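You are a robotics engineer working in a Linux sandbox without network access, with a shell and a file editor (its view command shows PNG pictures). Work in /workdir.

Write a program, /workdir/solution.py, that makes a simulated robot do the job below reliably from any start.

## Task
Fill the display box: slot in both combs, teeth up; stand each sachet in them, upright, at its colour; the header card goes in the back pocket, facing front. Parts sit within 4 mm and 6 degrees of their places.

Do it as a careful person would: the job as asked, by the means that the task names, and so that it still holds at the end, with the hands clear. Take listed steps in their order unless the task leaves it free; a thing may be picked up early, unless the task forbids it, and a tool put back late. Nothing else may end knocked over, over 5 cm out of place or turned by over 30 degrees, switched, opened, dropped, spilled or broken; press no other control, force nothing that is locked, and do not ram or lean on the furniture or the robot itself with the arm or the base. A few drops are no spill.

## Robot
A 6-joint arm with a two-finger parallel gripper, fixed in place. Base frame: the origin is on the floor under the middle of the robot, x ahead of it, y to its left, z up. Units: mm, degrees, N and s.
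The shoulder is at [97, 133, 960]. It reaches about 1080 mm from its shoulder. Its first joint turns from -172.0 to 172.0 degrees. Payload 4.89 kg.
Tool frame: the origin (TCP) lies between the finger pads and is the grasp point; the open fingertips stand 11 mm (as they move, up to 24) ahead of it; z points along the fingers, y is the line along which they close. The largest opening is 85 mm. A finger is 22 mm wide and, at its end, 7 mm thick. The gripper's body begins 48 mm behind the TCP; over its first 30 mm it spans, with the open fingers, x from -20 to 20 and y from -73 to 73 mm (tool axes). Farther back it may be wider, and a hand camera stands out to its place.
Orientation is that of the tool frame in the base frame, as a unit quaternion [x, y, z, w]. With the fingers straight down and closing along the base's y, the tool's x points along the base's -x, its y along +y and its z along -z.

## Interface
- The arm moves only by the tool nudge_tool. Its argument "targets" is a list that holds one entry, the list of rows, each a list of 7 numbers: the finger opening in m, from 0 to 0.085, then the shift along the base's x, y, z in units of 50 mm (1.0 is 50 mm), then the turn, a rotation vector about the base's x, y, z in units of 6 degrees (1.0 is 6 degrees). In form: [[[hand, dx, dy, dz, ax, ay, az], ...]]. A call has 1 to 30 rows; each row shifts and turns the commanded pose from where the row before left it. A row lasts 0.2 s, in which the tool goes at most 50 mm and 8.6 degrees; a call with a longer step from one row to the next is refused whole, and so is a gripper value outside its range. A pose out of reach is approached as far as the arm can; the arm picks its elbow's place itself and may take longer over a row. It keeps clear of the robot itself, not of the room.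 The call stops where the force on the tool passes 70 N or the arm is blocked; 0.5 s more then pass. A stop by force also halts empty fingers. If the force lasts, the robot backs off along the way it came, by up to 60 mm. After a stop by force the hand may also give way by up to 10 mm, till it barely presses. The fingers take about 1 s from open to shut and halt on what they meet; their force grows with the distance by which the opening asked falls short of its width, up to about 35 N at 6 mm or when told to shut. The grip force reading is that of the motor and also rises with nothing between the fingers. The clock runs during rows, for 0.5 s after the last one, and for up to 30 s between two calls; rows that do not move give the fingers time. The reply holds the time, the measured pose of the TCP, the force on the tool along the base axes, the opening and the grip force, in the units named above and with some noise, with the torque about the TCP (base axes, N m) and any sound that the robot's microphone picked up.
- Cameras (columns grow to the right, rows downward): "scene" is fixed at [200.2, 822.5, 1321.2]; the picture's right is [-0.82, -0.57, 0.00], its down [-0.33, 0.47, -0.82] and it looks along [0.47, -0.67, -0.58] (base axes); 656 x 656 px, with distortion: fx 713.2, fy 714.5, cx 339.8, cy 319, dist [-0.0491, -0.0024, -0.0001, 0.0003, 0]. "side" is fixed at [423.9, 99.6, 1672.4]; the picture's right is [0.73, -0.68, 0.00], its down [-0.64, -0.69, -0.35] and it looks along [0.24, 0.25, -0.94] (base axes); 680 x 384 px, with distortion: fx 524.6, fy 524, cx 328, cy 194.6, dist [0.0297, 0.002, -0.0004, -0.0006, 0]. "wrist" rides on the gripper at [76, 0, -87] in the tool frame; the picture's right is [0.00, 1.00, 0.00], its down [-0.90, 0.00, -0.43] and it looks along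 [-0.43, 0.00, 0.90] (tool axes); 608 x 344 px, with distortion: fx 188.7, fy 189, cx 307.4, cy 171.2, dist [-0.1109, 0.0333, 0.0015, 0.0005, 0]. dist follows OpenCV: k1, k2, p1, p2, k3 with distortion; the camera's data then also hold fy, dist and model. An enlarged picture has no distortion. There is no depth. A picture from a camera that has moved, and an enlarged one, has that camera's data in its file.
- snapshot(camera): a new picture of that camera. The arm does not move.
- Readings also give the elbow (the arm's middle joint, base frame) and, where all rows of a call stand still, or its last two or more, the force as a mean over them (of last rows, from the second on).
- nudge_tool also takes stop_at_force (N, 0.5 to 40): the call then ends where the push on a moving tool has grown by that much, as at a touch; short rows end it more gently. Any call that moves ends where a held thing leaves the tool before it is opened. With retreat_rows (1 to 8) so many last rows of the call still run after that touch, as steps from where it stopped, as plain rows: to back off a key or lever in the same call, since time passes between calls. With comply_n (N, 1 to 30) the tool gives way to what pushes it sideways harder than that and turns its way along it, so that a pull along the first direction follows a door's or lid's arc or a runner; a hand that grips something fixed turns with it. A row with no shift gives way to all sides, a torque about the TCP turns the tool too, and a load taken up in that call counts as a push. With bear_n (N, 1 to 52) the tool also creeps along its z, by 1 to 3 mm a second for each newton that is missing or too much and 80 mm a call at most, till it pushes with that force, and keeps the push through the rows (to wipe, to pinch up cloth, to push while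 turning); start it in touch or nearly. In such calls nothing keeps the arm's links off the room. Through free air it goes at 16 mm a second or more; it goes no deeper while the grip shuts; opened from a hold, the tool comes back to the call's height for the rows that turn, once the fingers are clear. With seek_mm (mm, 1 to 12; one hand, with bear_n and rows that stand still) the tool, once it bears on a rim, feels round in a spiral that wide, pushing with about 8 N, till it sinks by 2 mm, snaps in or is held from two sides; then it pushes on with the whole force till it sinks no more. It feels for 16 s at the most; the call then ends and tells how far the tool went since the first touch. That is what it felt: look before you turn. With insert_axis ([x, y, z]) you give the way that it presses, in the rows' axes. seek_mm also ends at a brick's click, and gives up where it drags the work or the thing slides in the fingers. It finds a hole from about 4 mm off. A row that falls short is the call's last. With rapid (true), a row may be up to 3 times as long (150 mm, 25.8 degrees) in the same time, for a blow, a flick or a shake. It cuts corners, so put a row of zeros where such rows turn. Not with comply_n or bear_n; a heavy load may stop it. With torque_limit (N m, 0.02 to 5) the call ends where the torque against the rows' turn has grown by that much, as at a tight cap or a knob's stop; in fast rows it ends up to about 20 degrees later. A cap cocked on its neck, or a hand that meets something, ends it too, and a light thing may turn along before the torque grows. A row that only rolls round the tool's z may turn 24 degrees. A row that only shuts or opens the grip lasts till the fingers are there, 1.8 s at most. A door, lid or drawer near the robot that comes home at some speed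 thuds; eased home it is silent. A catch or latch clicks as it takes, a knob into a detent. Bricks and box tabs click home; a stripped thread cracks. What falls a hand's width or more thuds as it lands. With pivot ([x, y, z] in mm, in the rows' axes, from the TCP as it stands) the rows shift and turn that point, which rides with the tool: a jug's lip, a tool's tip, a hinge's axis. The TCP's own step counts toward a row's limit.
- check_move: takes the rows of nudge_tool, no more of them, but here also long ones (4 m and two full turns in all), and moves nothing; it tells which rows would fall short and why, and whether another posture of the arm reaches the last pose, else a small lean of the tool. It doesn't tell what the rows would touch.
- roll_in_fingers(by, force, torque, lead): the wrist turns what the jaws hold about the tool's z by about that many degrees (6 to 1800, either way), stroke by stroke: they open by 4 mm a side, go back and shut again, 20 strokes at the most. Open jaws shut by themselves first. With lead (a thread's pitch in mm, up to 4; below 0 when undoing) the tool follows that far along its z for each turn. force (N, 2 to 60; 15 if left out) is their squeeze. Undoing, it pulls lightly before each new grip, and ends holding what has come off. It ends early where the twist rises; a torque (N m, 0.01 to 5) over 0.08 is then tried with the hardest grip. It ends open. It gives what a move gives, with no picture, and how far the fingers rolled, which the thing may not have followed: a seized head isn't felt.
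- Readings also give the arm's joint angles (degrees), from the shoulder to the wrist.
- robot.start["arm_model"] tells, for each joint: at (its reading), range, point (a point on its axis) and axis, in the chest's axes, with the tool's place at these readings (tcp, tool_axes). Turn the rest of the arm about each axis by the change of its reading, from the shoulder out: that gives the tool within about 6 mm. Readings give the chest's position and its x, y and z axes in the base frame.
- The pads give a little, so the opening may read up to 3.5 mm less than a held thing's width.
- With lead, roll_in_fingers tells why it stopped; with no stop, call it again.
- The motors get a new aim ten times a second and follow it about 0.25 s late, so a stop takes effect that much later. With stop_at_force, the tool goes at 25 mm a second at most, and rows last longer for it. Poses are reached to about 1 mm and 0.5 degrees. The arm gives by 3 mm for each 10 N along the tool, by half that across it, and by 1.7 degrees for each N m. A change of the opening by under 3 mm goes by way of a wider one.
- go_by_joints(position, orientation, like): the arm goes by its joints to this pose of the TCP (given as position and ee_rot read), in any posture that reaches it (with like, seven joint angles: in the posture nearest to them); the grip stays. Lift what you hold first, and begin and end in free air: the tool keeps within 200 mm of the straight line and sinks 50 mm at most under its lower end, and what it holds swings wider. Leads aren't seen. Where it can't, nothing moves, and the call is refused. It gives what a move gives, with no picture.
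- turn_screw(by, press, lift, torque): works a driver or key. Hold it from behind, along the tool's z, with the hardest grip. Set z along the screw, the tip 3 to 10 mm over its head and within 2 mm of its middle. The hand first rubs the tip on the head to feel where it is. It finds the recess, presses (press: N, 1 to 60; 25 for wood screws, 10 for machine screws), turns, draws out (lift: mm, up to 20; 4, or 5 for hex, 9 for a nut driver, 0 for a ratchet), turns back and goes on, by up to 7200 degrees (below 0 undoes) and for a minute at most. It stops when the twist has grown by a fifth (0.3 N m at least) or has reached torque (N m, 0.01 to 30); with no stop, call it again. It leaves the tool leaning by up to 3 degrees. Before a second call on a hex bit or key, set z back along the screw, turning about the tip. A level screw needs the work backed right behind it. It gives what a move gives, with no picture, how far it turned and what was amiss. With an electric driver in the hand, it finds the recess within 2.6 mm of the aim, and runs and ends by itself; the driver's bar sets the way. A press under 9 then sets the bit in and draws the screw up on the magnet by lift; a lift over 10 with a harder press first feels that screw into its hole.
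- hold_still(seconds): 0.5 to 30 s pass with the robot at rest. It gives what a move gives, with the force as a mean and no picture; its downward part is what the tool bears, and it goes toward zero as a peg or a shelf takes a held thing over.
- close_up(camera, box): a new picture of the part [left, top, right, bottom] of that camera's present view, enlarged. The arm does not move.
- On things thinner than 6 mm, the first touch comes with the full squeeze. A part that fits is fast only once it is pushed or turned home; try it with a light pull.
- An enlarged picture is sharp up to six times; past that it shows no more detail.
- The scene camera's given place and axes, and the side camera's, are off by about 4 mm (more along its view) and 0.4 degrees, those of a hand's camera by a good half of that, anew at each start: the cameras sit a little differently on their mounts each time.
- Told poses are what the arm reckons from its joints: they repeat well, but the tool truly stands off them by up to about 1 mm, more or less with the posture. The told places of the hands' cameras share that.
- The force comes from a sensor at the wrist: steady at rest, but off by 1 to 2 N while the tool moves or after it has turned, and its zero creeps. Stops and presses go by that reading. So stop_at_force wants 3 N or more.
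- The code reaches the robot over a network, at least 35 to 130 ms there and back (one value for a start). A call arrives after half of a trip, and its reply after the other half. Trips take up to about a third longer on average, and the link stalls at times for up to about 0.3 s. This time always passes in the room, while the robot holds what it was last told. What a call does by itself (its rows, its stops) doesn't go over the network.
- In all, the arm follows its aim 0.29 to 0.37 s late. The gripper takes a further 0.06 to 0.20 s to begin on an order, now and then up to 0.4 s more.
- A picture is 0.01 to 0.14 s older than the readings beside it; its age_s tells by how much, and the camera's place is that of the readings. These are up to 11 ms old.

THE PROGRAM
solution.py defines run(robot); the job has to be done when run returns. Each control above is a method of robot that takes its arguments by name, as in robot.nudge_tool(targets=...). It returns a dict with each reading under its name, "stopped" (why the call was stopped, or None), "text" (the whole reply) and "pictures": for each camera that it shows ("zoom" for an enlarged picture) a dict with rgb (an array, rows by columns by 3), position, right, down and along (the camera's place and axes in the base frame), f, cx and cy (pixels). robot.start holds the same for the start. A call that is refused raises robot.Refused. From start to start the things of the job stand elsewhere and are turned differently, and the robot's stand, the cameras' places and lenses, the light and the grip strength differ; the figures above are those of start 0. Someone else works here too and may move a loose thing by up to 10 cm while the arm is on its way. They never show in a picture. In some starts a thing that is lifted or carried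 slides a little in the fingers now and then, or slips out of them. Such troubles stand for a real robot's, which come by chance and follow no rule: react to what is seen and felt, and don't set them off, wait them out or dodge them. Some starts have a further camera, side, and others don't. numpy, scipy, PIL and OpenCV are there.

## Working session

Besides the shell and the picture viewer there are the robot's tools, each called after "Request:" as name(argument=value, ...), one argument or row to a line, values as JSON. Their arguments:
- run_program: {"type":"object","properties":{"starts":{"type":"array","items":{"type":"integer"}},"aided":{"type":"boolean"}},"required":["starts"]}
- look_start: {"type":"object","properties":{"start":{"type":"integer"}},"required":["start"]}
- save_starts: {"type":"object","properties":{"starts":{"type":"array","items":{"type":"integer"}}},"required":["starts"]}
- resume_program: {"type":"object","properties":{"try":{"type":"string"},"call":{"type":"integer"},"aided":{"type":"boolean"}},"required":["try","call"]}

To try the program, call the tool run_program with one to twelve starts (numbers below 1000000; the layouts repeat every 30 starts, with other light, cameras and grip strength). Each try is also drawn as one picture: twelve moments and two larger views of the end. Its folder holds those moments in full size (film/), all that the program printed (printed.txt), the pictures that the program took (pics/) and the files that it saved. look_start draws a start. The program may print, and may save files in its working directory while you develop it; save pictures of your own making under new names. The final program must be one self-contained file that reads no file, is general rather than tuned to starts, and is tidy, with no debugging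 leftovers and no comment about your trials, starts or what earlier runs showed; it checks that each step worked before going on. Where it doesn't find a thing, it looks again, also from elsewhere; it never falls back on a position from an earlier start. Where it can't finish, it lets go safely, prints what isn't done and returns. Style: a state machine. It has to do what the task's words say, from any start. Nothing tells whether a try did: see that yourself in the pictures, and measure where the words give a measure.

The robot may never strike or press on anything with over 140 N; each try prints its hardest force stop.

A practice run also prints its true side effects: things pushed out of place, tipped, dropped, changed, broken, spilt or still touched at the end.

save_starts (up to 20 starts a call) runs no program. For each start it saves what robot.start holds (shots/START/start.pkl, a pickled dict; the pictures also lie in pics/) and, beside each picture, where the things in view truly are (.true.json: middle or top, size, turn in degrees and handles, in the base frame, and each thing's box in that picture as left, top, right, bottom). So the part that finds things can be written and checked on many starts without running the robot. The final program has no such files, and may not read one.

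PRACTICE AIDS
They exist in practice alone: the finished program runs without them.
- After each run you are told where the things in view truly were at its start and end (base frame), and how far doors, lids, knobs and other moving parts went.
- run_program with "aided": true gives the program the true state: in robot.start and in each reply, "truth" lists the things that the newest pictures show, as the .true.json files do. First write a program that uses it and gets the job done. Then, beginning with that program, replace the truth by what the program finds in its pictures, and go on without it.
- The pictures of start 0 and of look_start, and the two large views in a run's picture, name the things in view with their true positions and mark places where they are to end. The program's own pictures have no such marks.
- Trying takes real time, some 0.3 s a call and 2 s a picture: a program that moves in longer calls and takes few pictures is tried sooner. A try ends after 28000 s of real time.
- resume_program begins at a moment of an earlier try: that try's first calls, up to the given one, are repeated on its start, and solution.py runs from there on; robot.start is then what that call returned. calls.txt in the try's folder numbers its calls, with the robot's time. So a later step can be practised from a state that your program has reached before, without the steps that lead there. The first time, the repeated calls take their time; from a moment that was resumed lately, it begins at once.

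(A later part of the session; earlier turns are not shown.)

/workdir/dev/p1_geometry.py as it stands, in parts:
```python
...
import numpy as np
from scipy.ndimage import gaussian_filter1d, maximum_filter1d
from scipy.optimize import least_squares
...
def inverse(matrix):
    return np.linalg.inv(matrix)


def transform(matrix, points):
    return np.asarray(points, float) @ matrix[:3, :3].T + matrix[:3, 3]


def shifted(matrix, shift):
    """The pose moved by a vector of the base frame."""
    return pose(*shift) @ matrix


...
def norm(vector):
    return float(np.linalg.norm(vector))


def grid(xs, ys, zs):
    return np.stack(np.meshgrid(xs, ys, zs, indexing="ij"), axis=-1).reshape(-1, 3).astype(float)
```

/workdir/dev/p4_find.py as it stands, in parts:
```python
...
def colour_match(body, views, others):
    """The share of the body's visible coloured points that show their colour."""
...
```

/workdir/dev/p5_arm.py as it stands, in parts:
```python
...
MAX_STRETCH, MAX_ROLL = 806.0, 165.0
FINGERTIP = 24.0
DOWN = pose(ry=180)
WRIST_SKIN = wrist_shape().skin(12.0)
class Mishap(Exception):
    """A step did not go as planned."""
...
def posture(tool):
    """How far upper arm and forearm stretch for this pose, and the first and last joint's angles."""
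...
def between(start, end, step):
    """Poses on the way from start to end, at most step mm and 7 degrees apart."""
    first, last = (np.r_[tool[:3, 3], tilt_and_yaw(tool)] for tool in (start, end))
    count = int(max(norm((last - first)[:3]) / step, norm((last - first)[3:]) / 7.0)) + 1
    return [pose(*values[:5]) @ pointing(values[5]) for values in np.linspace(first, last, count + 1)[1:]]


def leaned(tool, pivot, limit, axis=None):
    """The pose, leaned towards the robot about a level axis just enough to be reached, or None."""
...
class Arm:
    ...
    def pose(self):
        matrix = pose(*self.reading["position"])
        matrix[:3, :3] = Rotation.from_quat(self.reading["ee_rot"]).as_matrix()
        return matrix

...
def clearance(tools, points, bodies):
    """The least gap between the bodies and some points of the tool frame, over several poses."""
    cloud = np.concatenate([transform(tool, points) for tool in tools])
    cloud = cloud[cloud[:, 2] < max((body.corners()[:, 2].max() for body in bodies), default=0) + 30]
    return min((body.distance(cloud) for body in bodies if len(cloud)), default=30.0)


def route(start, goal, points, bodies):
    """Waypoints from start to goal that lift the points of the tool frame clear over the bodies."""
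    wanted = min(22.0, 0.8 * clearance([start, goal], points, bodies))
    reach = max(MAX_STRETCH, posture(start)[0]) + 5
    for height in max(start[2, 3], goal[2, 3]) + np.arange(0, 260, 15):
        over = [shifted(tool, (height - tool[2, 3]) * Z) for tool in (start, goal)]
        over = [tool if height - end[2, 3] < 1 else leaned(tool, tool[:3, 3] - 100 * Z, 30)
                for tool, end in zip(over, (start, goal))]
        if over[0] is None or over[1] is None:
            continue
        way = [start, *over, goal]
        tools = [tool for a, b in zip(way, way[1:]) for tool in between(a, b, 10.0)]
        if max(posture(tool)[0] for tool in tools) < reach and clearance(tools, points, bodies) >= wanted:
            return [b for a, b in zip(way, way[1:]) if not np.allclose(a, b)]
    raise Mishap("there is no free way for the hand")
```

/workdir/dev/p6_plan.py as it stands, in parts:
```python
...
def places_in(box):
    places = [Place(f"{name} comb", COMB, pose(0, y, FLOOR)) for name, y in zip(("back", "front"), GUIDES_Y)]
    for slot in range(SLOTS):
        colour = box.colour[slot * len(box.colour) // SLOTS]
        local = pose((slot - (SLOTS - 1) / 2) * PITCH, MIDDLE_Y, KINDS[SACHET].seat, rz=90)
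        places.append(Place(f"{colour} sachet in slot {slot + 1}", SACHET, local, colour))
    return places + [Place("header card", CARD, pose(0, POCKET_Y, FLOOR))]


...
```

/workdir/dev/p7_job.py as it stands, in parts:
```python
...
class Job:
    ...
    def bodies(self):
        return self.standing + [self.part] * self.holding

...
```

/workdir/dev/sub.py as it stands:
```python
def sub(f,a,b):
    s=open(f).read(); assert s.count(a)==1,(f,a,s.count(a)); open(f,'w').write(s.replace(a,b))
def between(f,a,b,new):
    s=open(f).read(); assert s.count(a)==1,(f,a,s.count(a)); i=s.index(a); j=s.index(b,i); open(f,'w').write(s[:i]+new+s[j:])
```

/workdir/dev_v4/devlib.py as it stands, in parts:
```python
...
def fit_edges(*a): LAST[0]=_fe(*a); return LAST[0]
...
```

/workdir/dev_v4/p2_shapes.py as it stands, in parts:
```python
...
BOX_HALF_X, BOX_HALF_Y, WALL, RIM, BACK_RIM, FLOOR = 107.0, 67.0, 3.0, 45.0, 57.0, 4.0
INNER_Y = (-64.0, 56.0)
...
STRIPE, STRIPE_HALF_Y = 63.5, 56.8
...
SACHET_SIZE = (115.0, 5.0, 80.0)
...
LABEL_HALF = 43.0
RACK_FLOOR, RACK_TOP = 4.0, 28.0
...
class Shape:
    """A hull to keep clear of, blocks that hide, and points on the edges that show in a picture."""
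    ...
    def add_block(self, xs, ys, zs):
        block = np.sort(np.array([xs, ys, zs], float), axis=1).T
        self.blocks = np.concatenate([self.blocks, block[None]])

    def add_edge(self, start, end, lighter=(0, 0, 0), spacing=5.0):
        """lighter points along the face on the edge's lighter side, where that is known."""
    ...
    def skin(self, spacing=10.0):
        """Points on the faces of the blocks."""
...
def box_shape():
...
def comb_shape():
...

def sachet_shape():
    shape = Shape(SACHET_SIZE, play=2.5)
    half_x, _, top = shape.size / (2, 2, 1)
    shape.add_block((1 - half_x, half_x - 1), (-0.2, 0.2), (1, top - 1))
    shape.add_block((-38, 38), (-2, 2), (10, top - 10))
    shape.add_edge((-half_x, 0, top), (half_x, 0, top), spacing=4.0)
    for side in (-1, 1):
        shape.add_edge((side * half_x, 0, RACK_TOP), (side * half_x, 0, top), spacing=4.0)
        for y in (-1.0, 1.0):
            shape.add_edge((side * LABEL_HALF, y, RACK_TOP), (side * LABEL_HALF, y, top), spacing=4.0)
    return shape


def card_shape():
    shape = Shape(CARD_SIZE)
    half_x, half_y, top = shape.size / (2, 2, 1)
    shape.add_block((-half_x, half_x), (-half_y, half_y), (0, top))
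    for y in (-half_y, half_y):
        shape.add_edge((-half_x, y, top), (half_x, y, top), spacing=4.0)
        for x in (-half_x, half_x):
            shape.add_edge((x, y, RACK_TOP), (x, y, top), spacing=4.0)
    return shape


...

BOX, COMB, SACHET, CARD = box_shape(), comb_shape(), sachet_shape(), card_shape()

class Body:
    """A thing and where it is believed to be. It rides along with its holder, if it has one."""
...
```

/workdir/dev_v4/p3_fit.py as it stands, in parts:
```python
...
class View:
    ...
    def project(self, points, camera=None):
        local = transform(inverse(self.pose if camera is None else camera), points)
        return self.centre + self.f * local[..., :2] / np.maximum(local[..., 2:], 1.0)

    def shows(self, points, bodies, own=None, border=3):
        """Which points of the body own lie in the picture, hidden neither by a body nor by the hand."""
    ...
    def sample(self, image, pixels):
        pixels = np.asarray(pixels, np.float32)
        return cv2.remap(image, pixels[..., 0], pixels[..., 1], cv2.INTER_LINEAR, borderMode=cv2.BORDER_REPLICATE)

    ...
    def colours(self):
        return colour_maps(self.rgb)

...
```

```bash
cd /workdir; cp -r dev dev_v5; cd dev; git mv 2>/dev/null; mv p7_job.py p8_job.py; mv p6_plan.py p7_plan.py; mv p5_arm.py p6_arm.py
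cat > p5_fallen.py <<'E'
# ---------------------------------------------------------------- finding a sachet that has fallen
# The views vote, cell by cell of the space, for colour that no known thing explains. A plate
# of the label's size is fitted to the votes, and then the whole sachet to its edges.

CELL, FALL_HEIGHT = 4.0, 160.0
PLATE = grid(np.linspace(-38, 38, 7), 0, np.linspace(-36, 36, 7))
TO_MIDDLE = pose(z=SACHET_SIZE[2] / 2)


def explained(view, colour, bodies):
    """One where the view shows that colour on a known thing."""
    mask = np.zeros(view.rgb.shape[:2], np.float32)
    for body in bodies:
        if body.shape is BOX:
            xs = (body.colour.index(colour) - 1) * STRIPE + np.arange(-34, 35, 2)
            points = np.r_[grid(xs, np.arange(*INNER_Y, 2), FLOOR), grid(xs, -BOX_HALF_Y, np.arange(0, RIM, 2))]
        elif colour == (body.colour or "green") and body.shape is not COMB:
            points = body.shape.skin(3.0)
        else:
            continue
        points = transform(body.pose, points)
        columns, rows = view.project(points[view.shows(points, bodies, body)]).astype(int).T
        mask[rows, columns] = 1.0
    return cv2.dilate(mask, np.ones((7, 7)))


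def votes_for(colour, points, views, bodies):
    """From 1 where all views show unexplained colour to -1 where none shows the colour; hidden points count as 0."""
    votes = np.zeros(len(points))
    for view in views:
        shade = cv2.morphologyEx(view.colours[colour], cv2.MORPH_CLOSE, np.ones((5, 5)))
        evidence = shade * (2 - 0.85 * explained(view, colour, bodies)) - 1
        seen = view.shows(points, bodies)
        columns, rows = np.round(view.project(points[seen])).astype(int).T
        votes[seen] += evidence[rows, columns] / len(views)
    return votes


def best_plate(votes, cells, random):
    """The pose of the plate that gathers most votes, by rounds of random trials round the best so far."""
    likely = np.maximum(gaussian_filter(np.maximum(votes, 0) ** 2, 2.0), 1e-6).ravel() ** 2
    middles = cells[random.choice(len(cells), 40000, p=likely / likely.sum())]
    turns = Rotation.from_quat(random.normal(size=(len(middles), 4)))
    for spread in (10.0, 7.0, 5.0, 3.0, 2.0, 1.0):
        points = middles[:, None] + np.einsum("nij,pj->npi", turns.as_matrix(), PLATE)
        scores = map_coordinates(votes, np.moveaxis(points - cells[0], -1, 0) / CELL, order=1, cval=-1.0).mean(axis=1)
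        ranks = np.argsort(-scores)
        best = pose(*middles[ranks[0]], *turns[ranks[0]].as_rotvec(degrees=True))
        parents = np.repeat(ranks[:150], 80)
        middles = middles[parents] + random.normal(0, spread / 2, (len(parents), 3))
        turns = Rotation.from_rotvec(random.normal(0, spread, (len(parents), 3)), degrees=True) * turns[parents]
    return best


def lettering(sachet, views, bodies):
    """How much more print there is where the sachet's name should be than at the other edge of its label."""
    shares = []
    for heights in (np.arange(54, 66, 1.5), np.arange(14, 26, 1.5)):
        points, shown = transform(sachet.pose, grid(np.arange(-24, 25, 1.5), 0, heights)), []
        for view in views:
            eye = transform(inverse(sachet.pose), view.pose[:3, 3])
            seen = points[view.shows(points, bodies)]
            if abs(eye[1]) > 0.2 * norm(eye) and len(seen) > 60:
                shade = np.log(view.sample(view.rgb, view.project(seen)[None])[0].mean(axis=1) + 10)
                shown.append(np.abs(np.diff(shade)).mean())
        shares.append(np.mean(shown) if shown else 0.03)
    return shares[0] - shares[1]


def find_fallen(colour, views, centre, radius, bodies):
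    """A sachet of that colour, in any pose within radius of the centre on the table, or None."""
    steps, heights = np.arange(-radius, radius, CELL), np.arange(0, FALL_HEIGHT, CELL)
    cells = grid(steps, steps, heights) + centre
    votes = votes_for(colour, cells, views, bodies).reshape(len(steps), len(steps), len(heights))
    plate, fitted = best_plate(votes, cells, np.random.default_rng(0)), {}
    for quarter in (0, 90):
        sachet = Body(f"{colour} sachet", LOOSE_SACHET, plate @ pose(ry=quarter) @ inverse(TO_MIDDLE), colour)
        searches = [(8, 5, 8, 0, 6, 0), (0, 5, 3, 8, 0, 5), (3, 2, 3, 3, 3, 2)]
        fitted[sachet] = fit_edges(sachet, views, bodies, searches, (8, 8, 8, 8, 8, 8))
    sachet = max(fitted, key=fitted.get)
    if lettering(sachet, views, bodies) < 0:
        sachet.pose = sachet.pose @ TO_MIDDLE @ pose(ry=180) @ inverse(TO_MIDDLE)
    return sachet if fitted[sachet] > 0.4 and colour_match(sachet, views, bodies) > 0.3 else None
E
python3 - <<'E'
from sub import *
sub('p1_geometry.py','from scipy.ndimage import gaussian_filter1d, maximum_filter1d','from scipy.ndimage import gaussian_filter, gaussian_filter1d, map_coordinates, maximum_filter1d')
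f='p2_shapes.py'
between(f,'def sachet_shape():','def card_shape():','''def sachet_shape(hidden):
    """hidden is how much of it a rack covers."""
    shape = Shape(SACHET_SIZE, play=2.5)
    half_x, _, top = shape.size / (2, 2, 1)
    shape.add_block((1 - half_x, half_x - 1), (-0.2, 0.2), (1, top - 1))
    shape.add_block((-38, 38), (-2, 2), (10, top - 10))
    for z in (top,) if hidden else (0.0, top):
        shape.add_edge((-half_x, 0, z), (half_x, 0, z), spacing=4.0)
    for side in (-1, 1):
        shape.add_edge((side * half_x, 0, hidden), (side * half_x, 0, top), spacing=4.0)
        for y in (-1.0, 1.0):
            shape.add_edge((side * LABEL_HALF, y, hidden), (side * LABEL_HALF, y, top), spacing=4.0)
    return shape


''')
sub(f,"BOX, COMB, SACHET, CARD = box_shape(), comb_shape(), sachet_shape(), card_shape()","BOX, COMB, CARD = box_shape(), comb_shape(), card_shape()\nSACHET, LOOSE_SACHET = sachet_shape(RACK_TOP), sachet_shape(0.0)")
f='p6_arm.py'
between(f,'def route(','XXXX' ,'') if False else None
s=open(f).read(); i=s.index('def route(')
s=s[:i]+'''def route(start, goal, points, bodies):
    """Waypoints from start to goal that lift the points of the tool frame clear over the bodies.

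    They cross at the least height that leaves a wide gap, else as high as the arm can.
    """
    least = min(WIDE_GAP, 0.8 * clearance([start, goal], points, bodies))
    reach, found = max(MAX_STRETCH, posture(start)[0]) + 5, None
    for height in max(start[2, 3], goal[2, 3]) + np.arange(0, 260, 15):
        over = [shifted(tool, (height - tool[2, 3]) * Z) for tool in (start, goal)]
        over = [tool if height - end[2, 3] < 1 else leaned(tool, tool[:3, 3] - 100 * Z, 30)
                for tool, end in zip(over, (start, goal))]
        if over[0] is None or over[1] is None:
            continue
        way = [start, *over, goal]
        up, across, down = (between(a, b, 10.0) for a, b in zip(way, way[1:]))
        tools = up + across + down
        if max(posture(tool)[0] for tool in tools) < reach and clearance(tools, points, bodies) >= least:
            found = [b for a, b in zip(way, way[1:]) if not np.allclose(a, b)]
            if clearance(across, points, bodies) >= WIDE_GAP:
                break
    if found is None:
        raise Mishap("there is no free way for the hand")
    return found
'''
s=s.replace("FINGERTIP = 24.0\n","FINGERTIP, WIDE_GAP = 24.0, 15.0\n")
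open(f,'w').write(s)
E
cat t10.py
```

```text
from devlib import *
import json
for s in range(30):
    th={}
    for f in glob.glob(f'../shots/{s}/pics/*.true.json'):
        for t in json.load(open(f))['things']: th[(t['name'],tuple(t['centre']))]=t
    Bs=bodies_of(th.values()); box=[b for b in Bs if b.shape is BOX][0]; box.colour=COLOURS
    free=[b for b in Bs if b is not box]; out=[]; t=time.time()
    for pl in places_in(box):
        c=[p for p in free if pl.suits(p)]
        if not c: out.append('none'); continue
        p=min(c,key=lambda p:norm(p.pose[:3,3]-box.pose[:3,3])); free.remove(p)
        r=choose_grip(p,box.pose@pl.local,Bs)
        if r is None: out.append('FAIL'); continue
        g,turn=r; k=KINDS[p.shape]; T=box.pose@pl.local@pose(rz=turn)
        pk=picking(upright(p),g,k); pc=placing(T,g,p.shape)
        e=Rotation.from_matrix((g@DOWN)[:3,:3]).as_euler('ZYX',degrees=True)
        l=[lean_of(x@inverse(g)) for x in (pk[0],pc[-1])]
        out.append('%.0f/%.0f/%.0f'%(g[0,3],-e[1],tilt_and_yaw(pc[-1])[2])+(' L%.1f %.1f'%tuple(l) if max(l)>.1 else ''))
        p.pose=T
    print(s,'%.1fs'%(time.time()-t),' '.join(out))
```

```bash
cd /workdir/dev; ls -la; wc -l p*.py; cat build.py
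```

```text
total 352
drwxr-xr-x  2 agent agent  4096 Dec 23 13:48 .
drwxr-xr-x 12 agent agent  4096 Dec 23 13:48 ..
-rw-r--r--  1 agent agent  8517 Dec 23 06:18 aided1.py
-rw-r--r--  1 agent agent  2784 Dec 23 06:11 base.py
-rw-r--r--  1 agent agent   603 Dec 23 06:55 build.py
-rw-r--r--  1 agent agent   662 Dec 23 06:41 bundle.py
-rw-r--r--  1 agent agent   358 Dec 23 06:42 cal0.pkl
-rw-r--r--  1 agent agent  3008 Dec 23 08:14 devlib.py
-rw-r--r--  1 agent agent  1733 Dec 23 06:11 explore2.py
-rw-r--r--  1 agent agent  1305 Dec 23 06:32 explore3.py
-rw-r--r--  1 agent agent   790 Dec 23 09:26 finals.py
-rw-r--r--  1 agent agent  1035 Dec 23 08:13 fits.py
-rw-r--r--  1 agent agent  1989 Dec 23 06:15 geo.py
-rw-r--r--  1 agent agent   558 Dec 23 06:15 m1.py
-rw-r--r--  1 agent agent   588 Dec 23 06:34 m2.py
-rw-r--r--  1 agent agent  5686 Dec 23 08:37 monitor.py
-rw-r--r--  1 agent agent  1936 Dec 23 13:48 p1_geometry.py
-rw-r--r--  1 agent agent  8890 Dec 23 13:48 p2_shapes.py
-rw-r--r--  1 agent agent 11242 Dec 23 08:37 p3_fit.py
-rw-r--r--  1 agent agent 10058 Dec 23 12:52 p4_find.py
-rw-r--r--  1 agent agent  4629 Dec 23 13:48 p5_fallen.py
-rw-r--r--  1 agent agent  7228 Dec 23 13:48 p6_arm.py
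-rw-r--r--  1 agent agent  7364 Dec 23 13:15 p7_plan.py
-rw-r--r--  1 agent agent 23285 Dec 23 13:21 p8_job.py
-rw-r--r--  1 agent agent   445 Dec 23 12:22 probe.py
-rw-r--r--  1 agent agent  1672 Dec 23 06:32 reach.py
-rw-r--r--  1 agent agent  1037 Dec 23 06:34 reach2.py
-rw-r--r--  1 agent agent   588 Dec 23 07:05 rep.py
-rw-r--r--  1 agent agent   579 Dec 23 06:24 show.py
-rw-r--r--  1 agent agent   704 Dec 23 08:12 slides.py
-rw-r--r--  1 agent agent   261 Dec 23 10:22 sub.py
-rw-r--r--  1 agent agent   631 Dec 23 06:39 t1.py
-rw-r--r--  1 agent agent  1113 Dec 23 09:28 t10.py
-rw-r--r--  1 agent agent   655 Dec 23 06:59 t11.py
-rw-r--r--  1 agent agent   351 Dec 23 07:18 t12.py
-rw-r--r--  1 agent agent   653 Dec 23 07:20 t13.py
-rw-r--r--  1 agent agent   252 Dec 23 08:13 t14.py
-rw-r--r--  1 agent agent   680 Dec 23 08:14 t15.py
-rw-r--r--  1 agent agent   592 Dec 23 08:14 t16.py
-rw-r--r--  1 agent agent   634 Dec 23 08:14 t17.py
-rw-r--r--  1 agent agent   949 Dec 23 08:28 t18.py
-rw-r--r--  1 agent agent   730 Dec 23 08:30 t19.py
-rw-r--r--  1 agent agent  1055 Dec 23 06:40 t2.py
-rw-r--r--  1 agent agent  1147 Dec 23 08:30 t20.py
-rw-r--r--  1 agent agent   608 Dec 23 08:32 t21.py
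-rw-r--r--  1 agent agent  1414 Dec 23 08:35 t22.py
-rw-r--r--  1 agent agent   912 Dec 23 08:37 t23.py
-rw-r--r--  1 agent agent  1300 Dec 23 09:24 t24.py
-rw-r--r--  1 agent agent   383 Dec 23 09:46 t25.py
-rw-r--r--  1 agent agent   219 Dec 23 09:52 t26.py
-rw-r--r--  1 agent agent  1382 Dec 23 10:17 t27.py
-rw-r--r--  1 agent agent  1720 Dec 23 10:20 t28.py
-rw-r--r--  1 agent agent   351 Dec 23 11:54 t29.py
-rw-r--r--  1 agent agent  1730 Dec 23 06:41 t3.py
-rw-r--r--  1 agent agent   205 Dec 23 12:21 t30.py
-rw-r--r--  1 agent agent   357 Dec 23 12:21 t31.py
-rw-r--r--  1 agent agent  1286 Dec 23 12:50 t32.py
-rw-r--r--  1 agent agent  1442 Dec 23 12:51 t33.py
-rw-r--r--  1 agent agent  2110 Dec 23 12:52 t34.py
-rw-r--r--  1 agent agent   612 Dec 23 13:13 t35.py
-rw-r--r--  1 agent agent   643 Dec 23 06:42 t4.py
-rw-r--r--  1 agent agent   575 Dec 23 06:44 t5.py
-rw-r--r--  1 agent agent  1721 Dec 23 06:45 t6.py
-rw-r--r--  1 agent agent   750 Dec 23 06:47 t7.py
-rw-r--r--  1 agent agent  1169 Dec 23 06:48 t8.py
-rw-r--r--  1 agent agent   897 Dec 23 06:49 t9.py
-rw-r--r--  1 agent agent   616 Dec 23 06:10 tile.py
-rw-r--r--  1 agent agent   481 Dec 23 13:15 x_card.py
-rw-r--r--  1 agent agent  1500 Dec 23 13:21 x_drop.py
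-rw-r--r--  1 agent agent   836 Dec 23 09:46 x_lean.py
-rw-r--r--  1 agent agent    89 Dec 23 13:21 x_quick.py
   68 p1_geometry.py
  187 p2_shapes.py
  213 p3_fit.py
  198 p4_find.py
   83 p5_fallen.py
  152 p6_arm.py
  153 p7_plan.py
  496 p8_job.py
    9 probe.py
 1559 total
import glob,sys,re,os
os.chdir(os.path.dirname(os.path.abspath(__file__)))
src=''.join(open(f).read().rstrip('\n')+'\n\n\n' for f in sorted(glob.glob('p[0-9]_*.py'))).rstrip('\n')+'\n'
if 'final' not in sys.argv:
    states=re.findall(r'    def (\w+)\(self\):',src[src.index('    # -- states'):])
    states=[s for s in states if re.search(r'self\.%s\b(?!\()'%s,src)]
    src+=open('monitor.py').read().replace('STATES',' '.join(states))
    for extra in sys.argv[1:]: src+=open(extra).read()
open('../solution.py','w').write(src); compile(src,'solution.py','exec'); print(len(src.split('\n')),'lines')
```

```bash
cd /workdir/dev; cat p1_geometry.py p2_shapes.py
```

```text
"""Fill the display box with its two combs, the sachets and the header card.

Things are found by colour, then measured by fitting their known shapes to the edges in the
hand camera's pictures. Lengths are in mm and angles in degrees; poses are 4 x 4 matrices.
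"""
import itertools
from collections import Counter
from dataclasses import dataclass
from functools import cached_property

import cv2
import numpy as np
from scipy.ndimage import gaussian_filter, gaussian_filter1d, map_coordinates, maximum_filter1d
from scipy.optimize import least_squares
from scipy.spatial.transform import Rotation

# ---------------------------------------------------------------- poses

X, Y, Z = np.eye(3)


def pose(x=0.0, y=0.0, z=0.0, rx=0.0, ry=0.0, rz=0.0):
    """A shift and a turn given as a rotation vector."""
    matrix = np.eye(4)
    matrix[:3, :3] = cv2.Rodrigues(np.radians([rx, ry, rz]))[0]
    matrix[:3, 3] = x, y, z
    return matrix


def twist(matrix):
    """The six numbers from which pose() makes this matrix."""
    return np.r_[matrix[:3, 3], Rotation.from_matrix(matrix[:3, :3]).as_rotvec(degrees=True)]


def inverse(matrix):
    return np.linalg.inv(matrix)


def transform(matrix, points):
    return np.asarray(points, float) @ matrix[:3, :3].T + matrix[:3, 3]


def shifted(matrix, shift):
    """The pose moved by a vector of the base frame."""
    return pose(*shift) @ matrix


def turned(matrix, pivot, turn):
    """The pose turned about a point by a rotation vector, both of the base frame."""
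    return pose(*pivot, *turn) @ pose(*-pivot) @ matrix


def heading(matrix):
    return np.degrees(np.arctan2(matrix[1, 0], matrix[0, 0]))


def wrapped(angle, period=360.0):
    return (angle + period / 2) % period - period / 2


def norm(vector):
    return float(np.linalg.norm(vector))


def grid(xs, ys, zs):
    return np.stack(np.meshgrid(xs, ys, zs, indexing="ij"), axis=-1).reshape(-1, 3).astype(float)


# ---------------------------------------------------------------- shapes of the things
# Each shape has its origin in the middle of its foot, x along its long side and z up.
# The box's y points to its back; the card's print faces -y.

BOX_HALF_X, BOX_HALF_Y, WALL, RIM, BACK_RIM, FLOOR = 107.0, 67.0, 3.0, 45.0, 57.0, 4.0
INNER_Y = (-64.0, 56.0)
MIDDLE_Y = sum(INNER_Y) / 2
GUIDES_Y = (MIDDLE_Y + 30.0, MIDDLE_Y - 30.0)
POCKET_Y = 61.5
STRIPE, STRIPE_HALF_Y = 63.5, 56.8
PITCH, SLOT, SPINE, SLOTS = 21.4, 6.4, 12.0, 9
COMB_SIZE = (207.0, 4.0, 42.0)
SACHET_SIZE = (115.0, 5.0, 80.0)
CARD_SIZE = (150.0, 3.0, 135.0)
LABEL_HALF = 43.0
RACK_FLOOR, RACK_TOP = 4.0, 28.0
COLOURS = ("green", "yellow", "red")


class Shape:
    """A hull to keep clear of, blocks that hide, and points on the edges that show in a picture."""

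    def __init__(self, size, play=0.0):
        self.size = np.array(size, float)
        self.play = play            # how far it may lean out of its believed place
        self.hull = np.array([[self.size * (-0.5, -0.5, 0), self.size * (0.5, 0.5, 1)]])
        self.blocks = np.zeros((0, 2, 3))
        self.points, self.tangents, self.lighter = (np.zeros((0, 3)) for _ in range(3))

    def add_block(self, xs, ys, zs):
        block = np.sort(np.array([xs, ys, zs], float), axis=1).T
        self.blocks = np.concatenate([self.blocks, block[None]])

    def add_edge(self, start, end, lighter=(0, 0, 0), spacing=5.0):
        """lighter points along the face on the edge's lighter side, where that is known."""
        start, end = np.array(start, float), np.array(end, float)
        count = max(1, round(norm(end - start) / spacing))
        steps = (np.arange(count)[:, None] + 0.5) / count
        self.points = np.r_[self.points, start + steps * (end - start)]
        self.tangents = np.r_[self.tangents, np.tile((end - start) / norm(end - start), (count, 1))]
        self.lighter = np.r_[self.lighter, np.tile(lighter, (count, 1))]

    def add_top(self, xs, ys, z, spacing=5.0):
        """The outline of a light face that looks up."""
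        (x0, x1), (y0, y1) = sorted(xs), sorted(ys)
        self.add_edge((x0, y0, z), (x1, y0, z), Y, spacing)
        self.add_edge((x0, y1, z), (x1, y1, z), -Y, spacing)
        self.add_edge((x0, y0, z), (x0, y1, z), X, spacing)
        self.add_edge((x1, y0, z), (x1, y1, z), -X, spacing)

    def skin(self, spacing=10.0):
        """Points on the faces of the blocks."""
        clouds = []
        for low, high in self.blocks:
            points = grid(*(np.linspace(a, b, int((b - a) / spacing) + 2) for a, b in zip(low, high)))
            clouds.append(points[np.any((points == low) | (points == high), axis=1)])
        return np.concatenate(clouds)


def box_shape():
    shape = Shape((2 * BOX_HALF_X, 2 * BOX_HALF_Y, BACK_RIM))
    outer, inner, back = BOX_HALF_X, BOX_HALF_X - WALL, BOX_HALF_Y - WALL
    shape.add_block((-outer, outer), (-BOX_HALF_Y, INNER_Y[0]), (0, RIM))
    shape.add_block((-outer, outer), (INNER_Y[1], INNER_Y[1] + WALL), (0, RIM))
    shape.add_block((-outer, outer), (back, BOX_HALF_Y), (0, BACK_RIM))
    shape.hull = np.array([[(-outer, -BOX_HALF_Y, 0), (outer, back, RIM)], shape.blocks[-1]])
    shape.add_top((-outer, outer), (back, BOX_HALF_Y), BACK_RIM)
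    shape.add_edge((-outer, -BOX_HALF_Y, RIM), (outer, -BOX_HALF_Y, RIM), Y)
    for side in (-1, 1):
        shape.add_block((side * inner, side * outer), (-BOX_HALF_Y, back), (0, RIM))
        shape.add_edge((side * outer, -BOX_HALF_Y, RIM), (side * outer, back, RIM), -side * X, 2.5)
        gaps = [INNER_Y[0], GUIDES_Y[1] - 9, GUIDES_Y[1] + 9, GUIDES_Y[0] - 9, GUIDES_Y[0] + 9, INNER_Y[1]]
        for y0, y1 in zip(gaps[::2], gaps[1::2]):
            shape.add_edge((side * inner, y0, RIM), (side * inner, y1, RIM), side * X, 2.5)
        for guide, way in itertools.product(GUIDES_Y, (-1, 1)):
            rib_x, rib_y = (side * (inner - 8), side * inner), guide + way * 8.5
            shape.add_block(rib_x, (guide + way * 4.0, rib_y), (0, RIM))
            shape.add_edge((rib_x[0], rib_y, RIM), (rib_x[1], rib_y, RIM), -way * Y, 2.5)
        for x in (side * 0.5 * STRIPE, side * 1.5 * STRIPE):
            shape.add_edge((x, MIDDLE_Y - STRIPE_HALF_Y, FLOOR), (x, MIDDLE_Y + STRIPE_HALF_Y, FLOOR))
        y = MIDDLE_Y + side * STRIPE_HALF_Y
        shape.add_edge((-1.5 * STRIPE, y, FLOOR), (1.5 * STRIPE, y, FLOOR))
    return shape


def comb_shape():
    shape = Shape(COMB_SIZE)
    half_x, half_y, top = shape.size / (2, 2, 1)
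    bevel_x, shoulder = 3.0, top - 5.0
    shape.add_block((-half_x, half_x), (-half_y, half_y), (0, SPINE))
    for middle in (np.arange(SLOTS + 1) - SLOTS / 2) * PITCH:
        x0, x1 = np.clip(middle + np.array([-1, 1]) * (PITCH - SLOT) / 2, -half_x, half_x)
        shape.add_block((x0, x1), (-half_y, half_y), (0, shoulder))
        shape.add_block((x0 + bevel_x, x1 - bevel_x), (-half_y, half_y), (0, top))
        shape.add_top((x0 + bevel_x, x1 - bevel_x), (-half_y, half_y), top, 2.5)
        for x, way in ((x0, 1), (x1, -1)):
            shape.add_edge((x, -half_y, shoulder), (x, half_y, shoulder), (way * bevel_x, 0, 5.0), 2.0)
            for y in (-half_y, half_y):
                shape.add_edge((x, y, SPINE), (x, y, shoulder), spacing=12.0)
    for middle in (np.arange(SLOTS) - (SLOTS - 1) / 2) * PITCH:
        shape.add_top((middle - SLOT / 2, middle + SLOT / 2), (-half_y, half_y), SPINE, 4.0)
    return shape


def sachet_shape(hidden):
    """hidden is how much of it a rack covers."""
    shape = Shape(SACHET_SIZE, play=2.5)
    half_x, _, top = shape.size / (2, 2, 1)
    shape.add_block((1 - half_x, half_x - 1), (-0.2, 0.2), (1, top - 1))
    shape.add_block((-38, 38), (-2, 2), (10, top - 10))
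    for z in (top,) if hidden else (0.0, top):
        shape.add_edge((-half_x, 0, z), (half_x, 0, z), spacing=4.0)
    for side in (-1, 1):
        shape.add_edge((side * half_x, 0, hidden), (side * half_x, 0, top), spacing=4.0)
        for y in (-1.0, 1.0):
            shape.add_edge((side * LABEL_HALF, y, hidden), (side * LABEL_HALF, y, top), spacing=4.0)
    return shape


def card_shape():
    shape = Shape(CARD_SIZE)
    half_x, half_y, top = shape.size / (2, 2, 1)
    shape.add_block((-half_x, half_x), (-half_y, half_y), (0, top))
    for y in (-half_y, half_y):
        shape.add_edge((-half_x, y, top), (half_x, y, top), spacing=4.0)
        for x in (-half_x, half_x):
            shape.add_edge((x, y, RACK_TOP), (x, y, top), spacing=4.0)
    return shape


def hand_shape(opening):
    """The gripper in the tool frame: its body, then each finger from the tip back."""
    shape = Shape((40, 146, 100))
    half, rise = opening / 2, 13.0 * (opening / 85.0) ** 2.5
    shape.add_block((-20, 20), (-73, 73), (-100, -48))
    for side in (-1, 1):
        shape.add_block((-11, 11), (side * half, side * (half + 7.5)), (-14 - rise, 24 - rise))
        shape.add_block((-11, 11), (side * half, side * (half + 14)), (-14 - rise, 18 - rise))
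        shape.add_block((-18, 18), (side * 0.8 * half, side * (half + 30)), (-35 - rise, -13 - rise))
        shape.add_block((-20, 20), (side * 0.4 * half, side * (0.6 * half + 46)), (-55 - rise, -30 - rise))
    return shape


def wrist_shape():
    """What stands behind the fingers: knuckles, body, camera and the arm's last link."""
    shape = Shape((150, 146, 290))
    shape.add_block((-14, 14), (-33, 33), (-24, -17))
    shape.add_block((-14, 14), (-52, 52), (-40, -26))
    shape.add_block((-20, 20), (-73, 73), (-78, -42))
    shape.add_block((-45, 45), (-45, 45), (-290, -78))
    shape.add_block((-57, 100), (-20, 20), (-115, -75))
    return shape


BOX, COMB, CARD = box_shape(), comb_shape(), card_shape()
SACHET, LOOSE_SACHET = sachet_shape(RACK_TOP), sachet_shape(0.0)


class Body:
    """A thing and where it is believed to be. It rides along with its holder, if it has one."""

    def __init__(self, name, shape, local, colour=None, holder=None):
        self.name, self.shape, self.colour = name, shape, colour
        self.holder, self.local = holder, local

    @property
    def pose(self):
        return self.local if self.holder is None else self.holder.pose @ self.local

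    @pose.setter
    def pose(self, matrix):
        self.local = matrix if self.holder is None else inverse(self.holder.pose) @ matrix

    def attach(self, holder):
        matrix, self.holder = self.pose, holder
        self.pose = matrix

    def corners(self):
        half_x, half_y, height = self.shape.size / (2, 2, 1)
        return transform(self.pose, grid((-half_x, half_x), (-half_y, half_y), (0, height)))

    def distance(self, points):
        """From the nearest of the points to the thing's hull."""
        local = transform(inverse(self.pose), points)
        return min(np.linalg.norm(local - np.clip(local, low, high), axis=1).min() for low, high in self.shape.hull)
```

```bash
cd /workdir/dev; cat p3_fit.py
```

```text
# ---------------------------------------------------------------- measuring in pictures

def lens_matrix(picture):
    return np.array([[picture["f"], 0, picture["cx"]], [0, picture["fy"], picture["cy"]], [0, 0, 1]], float)


class View:
    """An undistorted picture. mount is the camera's six-number offset from its told pose."""

    def __init__(self, picture, mount=None, hand=None):
        self.rgb = np.asarray(picture["rgb"], np.float32)
        self.f, self.centre = picture["f"], np.array([picture["cx"], picture["cy"]])
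        if "dist" in picture:
            self.rgb = cv2.undistort(self.rgb, lens_matrix(picture), np.array(picture["dist"], float), None,
                                     lens_matrix(dict(picture, fy=self.f)))
        axes = np.array([picture["right"], picture["down"], picture["along"]], float).T
        self.told = pose(*picture["position"])
        self.told[:3, :3] = Rotation.from_matrix(axes).as_matrix()
        self.mount = np.zeros(6) if mount is None else mount
        self.hand = hand

    @property
    def pose(self):
        return self.told @ pose(*self.mount)

    def project(self, points, camera=None):
        local = transform(inverse(self.pose if camera is None else camera), points)
        return self.centre + self.f * local[..., :2] / np.maximum(local[..., 2:], 1.0)

    def shows(self, points, bodies, own=None, border=3):
        """Which points of the body own lie in the picture, hidden neither by a body nor by the hand."""
        pixels = self.project(points)
        seen = np.all((pixels >= border) & (pixels < np.array(self.rgb.shape[1::-1]) - border), axis=1)
        for body in [*bodies, *([self.hand] if self.hand else [])]:
            back = inverse(body.pose)
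            starts = transform(back, points[seen])[:, None]
            rays = transform(back, self.pose[:3, 3]) - starts
            rays[rays == 0] = 1e-9
            margin = (0.0 if body is own else body.shape.play) - 0.1
            low = (body.shape.blocks[:, 0] - margin - starts) / rays
            high = (body.shape.blocks[:, 1] + margin - starts) / rays
            enter, leave = np.minimum(low, high).max(axis=2), np.maximum(low, high).min(axis=2)
            seen[seen] = ~np.any((np.maximum(enter, 0.002) < leave) & (enter < 0.9), axis=1)
        return seen

    def sample(self, image, pixels):
        pixels = np.asarray(pixels, np.float32)
        return cv2.remap(image, pixels[..., 0], pixels[..., 1], cv2.INTER_LINEAR, borderMode=cv2.BORDER_REPLICATE)

    @cached_property
    def colours(self):
        return colour_maps(self.rgb)

    @cached_property
    def uncovered(self):
        """One where the picture shows the room, zero on the hand and on the border."""
        height, width = self.rgb.shape[:2]
        pixels = grid(np.linspace(0, width - 1, 80), np.linspace(0, height - 1, 60), 0)
        rays = np.c_[(pixels[:, :2] - self.centre) / self.f, np.ones(len(pixels))]
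        seen = self.shows(transform(self.pose, 300 * rays), []).reshape(80, 60).T
        return cv2.resize(seen.astype(np.float32), (width, height), interpolation=cv2.INTER_NEAREST)


class Trace:
    """The visible edge points of a body in one view, and the contrast across each."""

    STEP = 0.5

    def __init__(self, view, body, others):
        self.view = view
        points = transform(body.pose, body.shape.points)
        tangents, lighter = body.shape.tangents @ body.pose[:3, :3].T, body.shape.lighter @ body.pose[:3, :3].T
        pixels = view.project(points)
        along = view.project(points + tangents) - pixels
        length = np.linalg.norm(along, axis=1)
        scale = view.f / np.linalg.norm(points - view.pose[:3, 3], axis=1)
        self.seen = view.shows(points, {body, *others}, body) & (length > 0.15 * scale)
        self.points, self.pixels = points[self.seen], pixels[self.seen]
        self.along = along[self.seen] / length[self.seen, None]
        self.across = self.along[:, ::-1] * (1, -1)
        towards = view.project(self.points + 0.1 * lighter[self.seen]) - self.pixels
        self.polarity = np.sign(np.round(np.sum(towards * self.across, axis=1), 3))

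    def scan(self, reach):
        """Measure the contrast up to reach pixels to either side of each point."""
        self.half = int(np.ceil(reach / self.STEP)) + 2
        offsets = np.arange(-self.half - 6, self.half + 7) * self.STEP
        line = self.pixels[:, None] + offsets[:, None] * self.across[:, None]
        profile = np.mean([self.view.sample(self.view.rgb, line + k * self.along[:, None])
                           for k in (-2, -1, 0, 1, 2)], axis=0)
        slope = gaussian_filter1d(profile, 0.7 / self.STEP, axis=1, order=1)[:, 6:-6] / self.STEP
        level = gaussian_filter1d(profile.mean(axis=2), 2 / self.STEP, axis=1)[:, 6:-6]
        self.slope = np.linalg.norm(slope, axis=2)
        contrast = self.slope / (level + 25)
        wrong_way = self.polarity[:, None] * slope.sum(axis=2) < 0
        self.strength = np.where(wrong_way, 0.3, 1.0) * contrast ** 2 / (contrast ** 2 + 0.07 ** 2)
        self.peaks = np.zeros(self.slope.shape, bool)
        self.peaks[:, 1:-1] = (self.slope[:, 1:-1] >= self.slope[:, :-2]) & (self.slope[:, 1:-1] > self.slope[:, 2:])

    def nearest_edges(self, reach):
        """The offset in pixels and the strength of the best edge near each point."""
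        self.scan(reach)
        offsets = np.arange(-self.half, self.half + 1) * self.STEP
        merit = self.peaks * self.strength * np.exp(-0.5 * (offsets / (0.7 * reach)) ** 2)
        rows, best = np.arange(len(merit)), np.clip(merit.argmax(axis=1), 1, 2 * self.half - 1)
        before, peak, after = (self.slope[rows, best + k] for k in (-1, 0, 1))
        fraction = np.clip(0.5 * (before - after) / np.minimum(before - 2 * peak + after, -1e-6), -0.5, 0.5)
        return offsets[best] + fraction * self.STEP, (self.peaks * self.strength)[rows, best]

    def sensitivity(self, frame):
        """Pixels across each edge for a unit of each of the six motions of a frame."""
        arms = self.points - frame[:3, 3]
        motions = [*frame[:3, :3].T, *(np.radians(np.cross(axis, arms)) for axis in frame[:3, :3].T)]
        return np.stack([np.sum((self.view.project(self.points + 0.1 * motion) - self.pixels) * self.across, axis=1)
                         for motion in motions], axis=1) / 0.1


def traces_of(body, views, others):
    traces = [Trace(view, body, others) for view in views]
    return [trace for trace in traces if len(trace.points) >= 4]


def search_edges(body, views, others, spans, frame):
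    """Try the motions of the frame within spans on a grid; move the body by the best one."""
    traces = traces_of(body, views, others)
    if not traces:
        return
    spans = np.array(spans, float)
    gains = np.concatenate([trace.sensitivity(frame) for trace in traces])
    sweep = spans * np.sqrt(np.mean(gains ** 2, axis=0))
    step = 0.6
    while np.prod(2 * np.ceil(sweep / step) + 1) * len(gains) > 1.5e7:
        step *= 1.15
    axes = [np.linspace(-span, span, 2 * int(np.ceil(pixels / step)) + 1) for span, pixels in zip(spans, sweep)]
    motions = np.stack(np.meshgrid(*axes, indexing="ij"), axis=-1).reshape(-1, 6).astype(np.float32)
    for trace in traces:
        trace.scan(min(150.0, (np.abs(gains) @ spans).max()) + 2)
    ridges = np.concatenate([trace.peaks * trace.strength for trace in traces])
    ridges = maximum_filter1d(ridges, 1 + 2 * int(step / Trace.STEP), axis=1)
    ridges = gaussian_filter1d(ridges, max(0.6, 0.5 * step) / Trace.STEP, axis=1).astype(np.float32)
    half = traces[0].half
    score = np.zeros(len(motions), np.float32)
    for ridge, gain in zip(ridges, (gains / Trace.STEP).astype(np.float32)):
        score += ridge.take((motions @ gain + (half + 0.5)).astype(np.int32), mode="clip")
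    score *= 1 - 0.02 * np.sum((motions / np.maximum(spans, 1e-6)) ** 2, axis=1)
    body.pose = frame @ pose(*motions[score.argmax()]) @ inverse(frame) @ body.pose


def fit_edges(body, views, others, searches, spread):
    """Move the body onto its edges; return the share of them that agree, along the axis where it is least.

    searches lists the spans of coarse searches, and spread how far each of the six motions
    is expected to go. Both are in the body's axes, about the middle of its top.
    """
    offset = pose(z=body.shape.size[2])
    start = body.pose @ offset
    for spans in searches:
        search_edges(body, views, others, spans, body.pose @ offset)
    stiffness = 1 / np.maximum(spread, 1e-3) ** 2
    for reach in (2.5, 2.0, 1.5, 1.5):
        traces = traces_of(body, views, others)
        if not traces:
            return 0.0
        frame = body.pose @ offset
        gains = np.concatenate([trace.sensitivity(frame) for trace in traces])
        offsets, strengths = np.concatenate([trace.nearest_edges(reach) for trace in traces], axis=1)
        gone, motion = twist(inverse(start) @ frame), np.zeros(6)
        for _ in range(5):
            weights = strengths / (1 + ((offsets - gains @ motion) / (0.35 * reach)) ** 2)
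            weighted = gains.T * weights
            motion = np.linalg.solve(weighted @ gains + np.diag(stiffness), weighted @ offsets - stiffness * gone)
        body.pose = frame @ pose(*motion) @ inverse(offset)
    agree = (np.abs(offsets - gains @ motion) < 1.0) & (strengths > 0.35)
    votes = gains[:, :3] ** 2 / np.sum(gains[:, :3] ** 2, axis=1, keepdims=True)
    return float(np.min((agree @ votes + 4 * agree.mean()) / (votes.sum(axis=0) + 4)))


def calibrate(box, views, least):
    """Find the hand camera's offset, and the box's pose, from views of the box, at least so many of which must fit."""
    mount = views[0].mount
    matches = []
    for view in views:
        seen = Body(box.name, BOX, box.pose, box.colour)
        if fit_edges(seen, [view], [], [(16, 16, 0, 0, 0, 2.5), (2, 2, 7, 0, 0, 0)], (9, 9, 5, 0.6, 0.6, 3)) < 0.6:
            continue
        trace = Trace(view, seen, [])
        offsets, strengths = trace.nearest_edges(1.5)
        matches.append((view, transform(inverse(seen.pose), trace.points), trace.across,
                        trace.pixels + offsets[:, None] * trace.across, np.sqrt(strengths)))
    if len(matches) < least:
        return False
    start = box.pose
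    spread = np.r_[2.5, 2.5, 2.5, 0.25, 0.25, 0.25, 20, 20, 10, 5, np.tile([0.3, 0.3, 0.3, 0.05, 0.05, 0.05], len(matches))]

    def box_pose(values):
        return start @ pose(*values[6:9], 0, 0, values[9])

    def misfits(values):
        parts = [values / spread]
        for (view, points, across, pixels, weights), play in zip(matches, values[10:].reshape(-1, 6)):
            camera = view.told @ pose(*values[:6]) @ pose(*play)
            off = np.sum((view.project(transform(box_pose(values), points), camera) - pixels) * across, axis=1)
            parts.append(weights * np.sign(off) * np.sqrt(2 * np.hypot(1, off / 0.5) - 2) * 0.5)
        return np.concatenate(parts)

    values = least_squares(misfits, np.zeros(len(spread)), x_scale=spread, diff_step=1e-4).x
    if np.abs(values / spread).max() > 5:
        return False
    mount[:] = values[:6]
    box.pose = box_pose(values)
    return True
```

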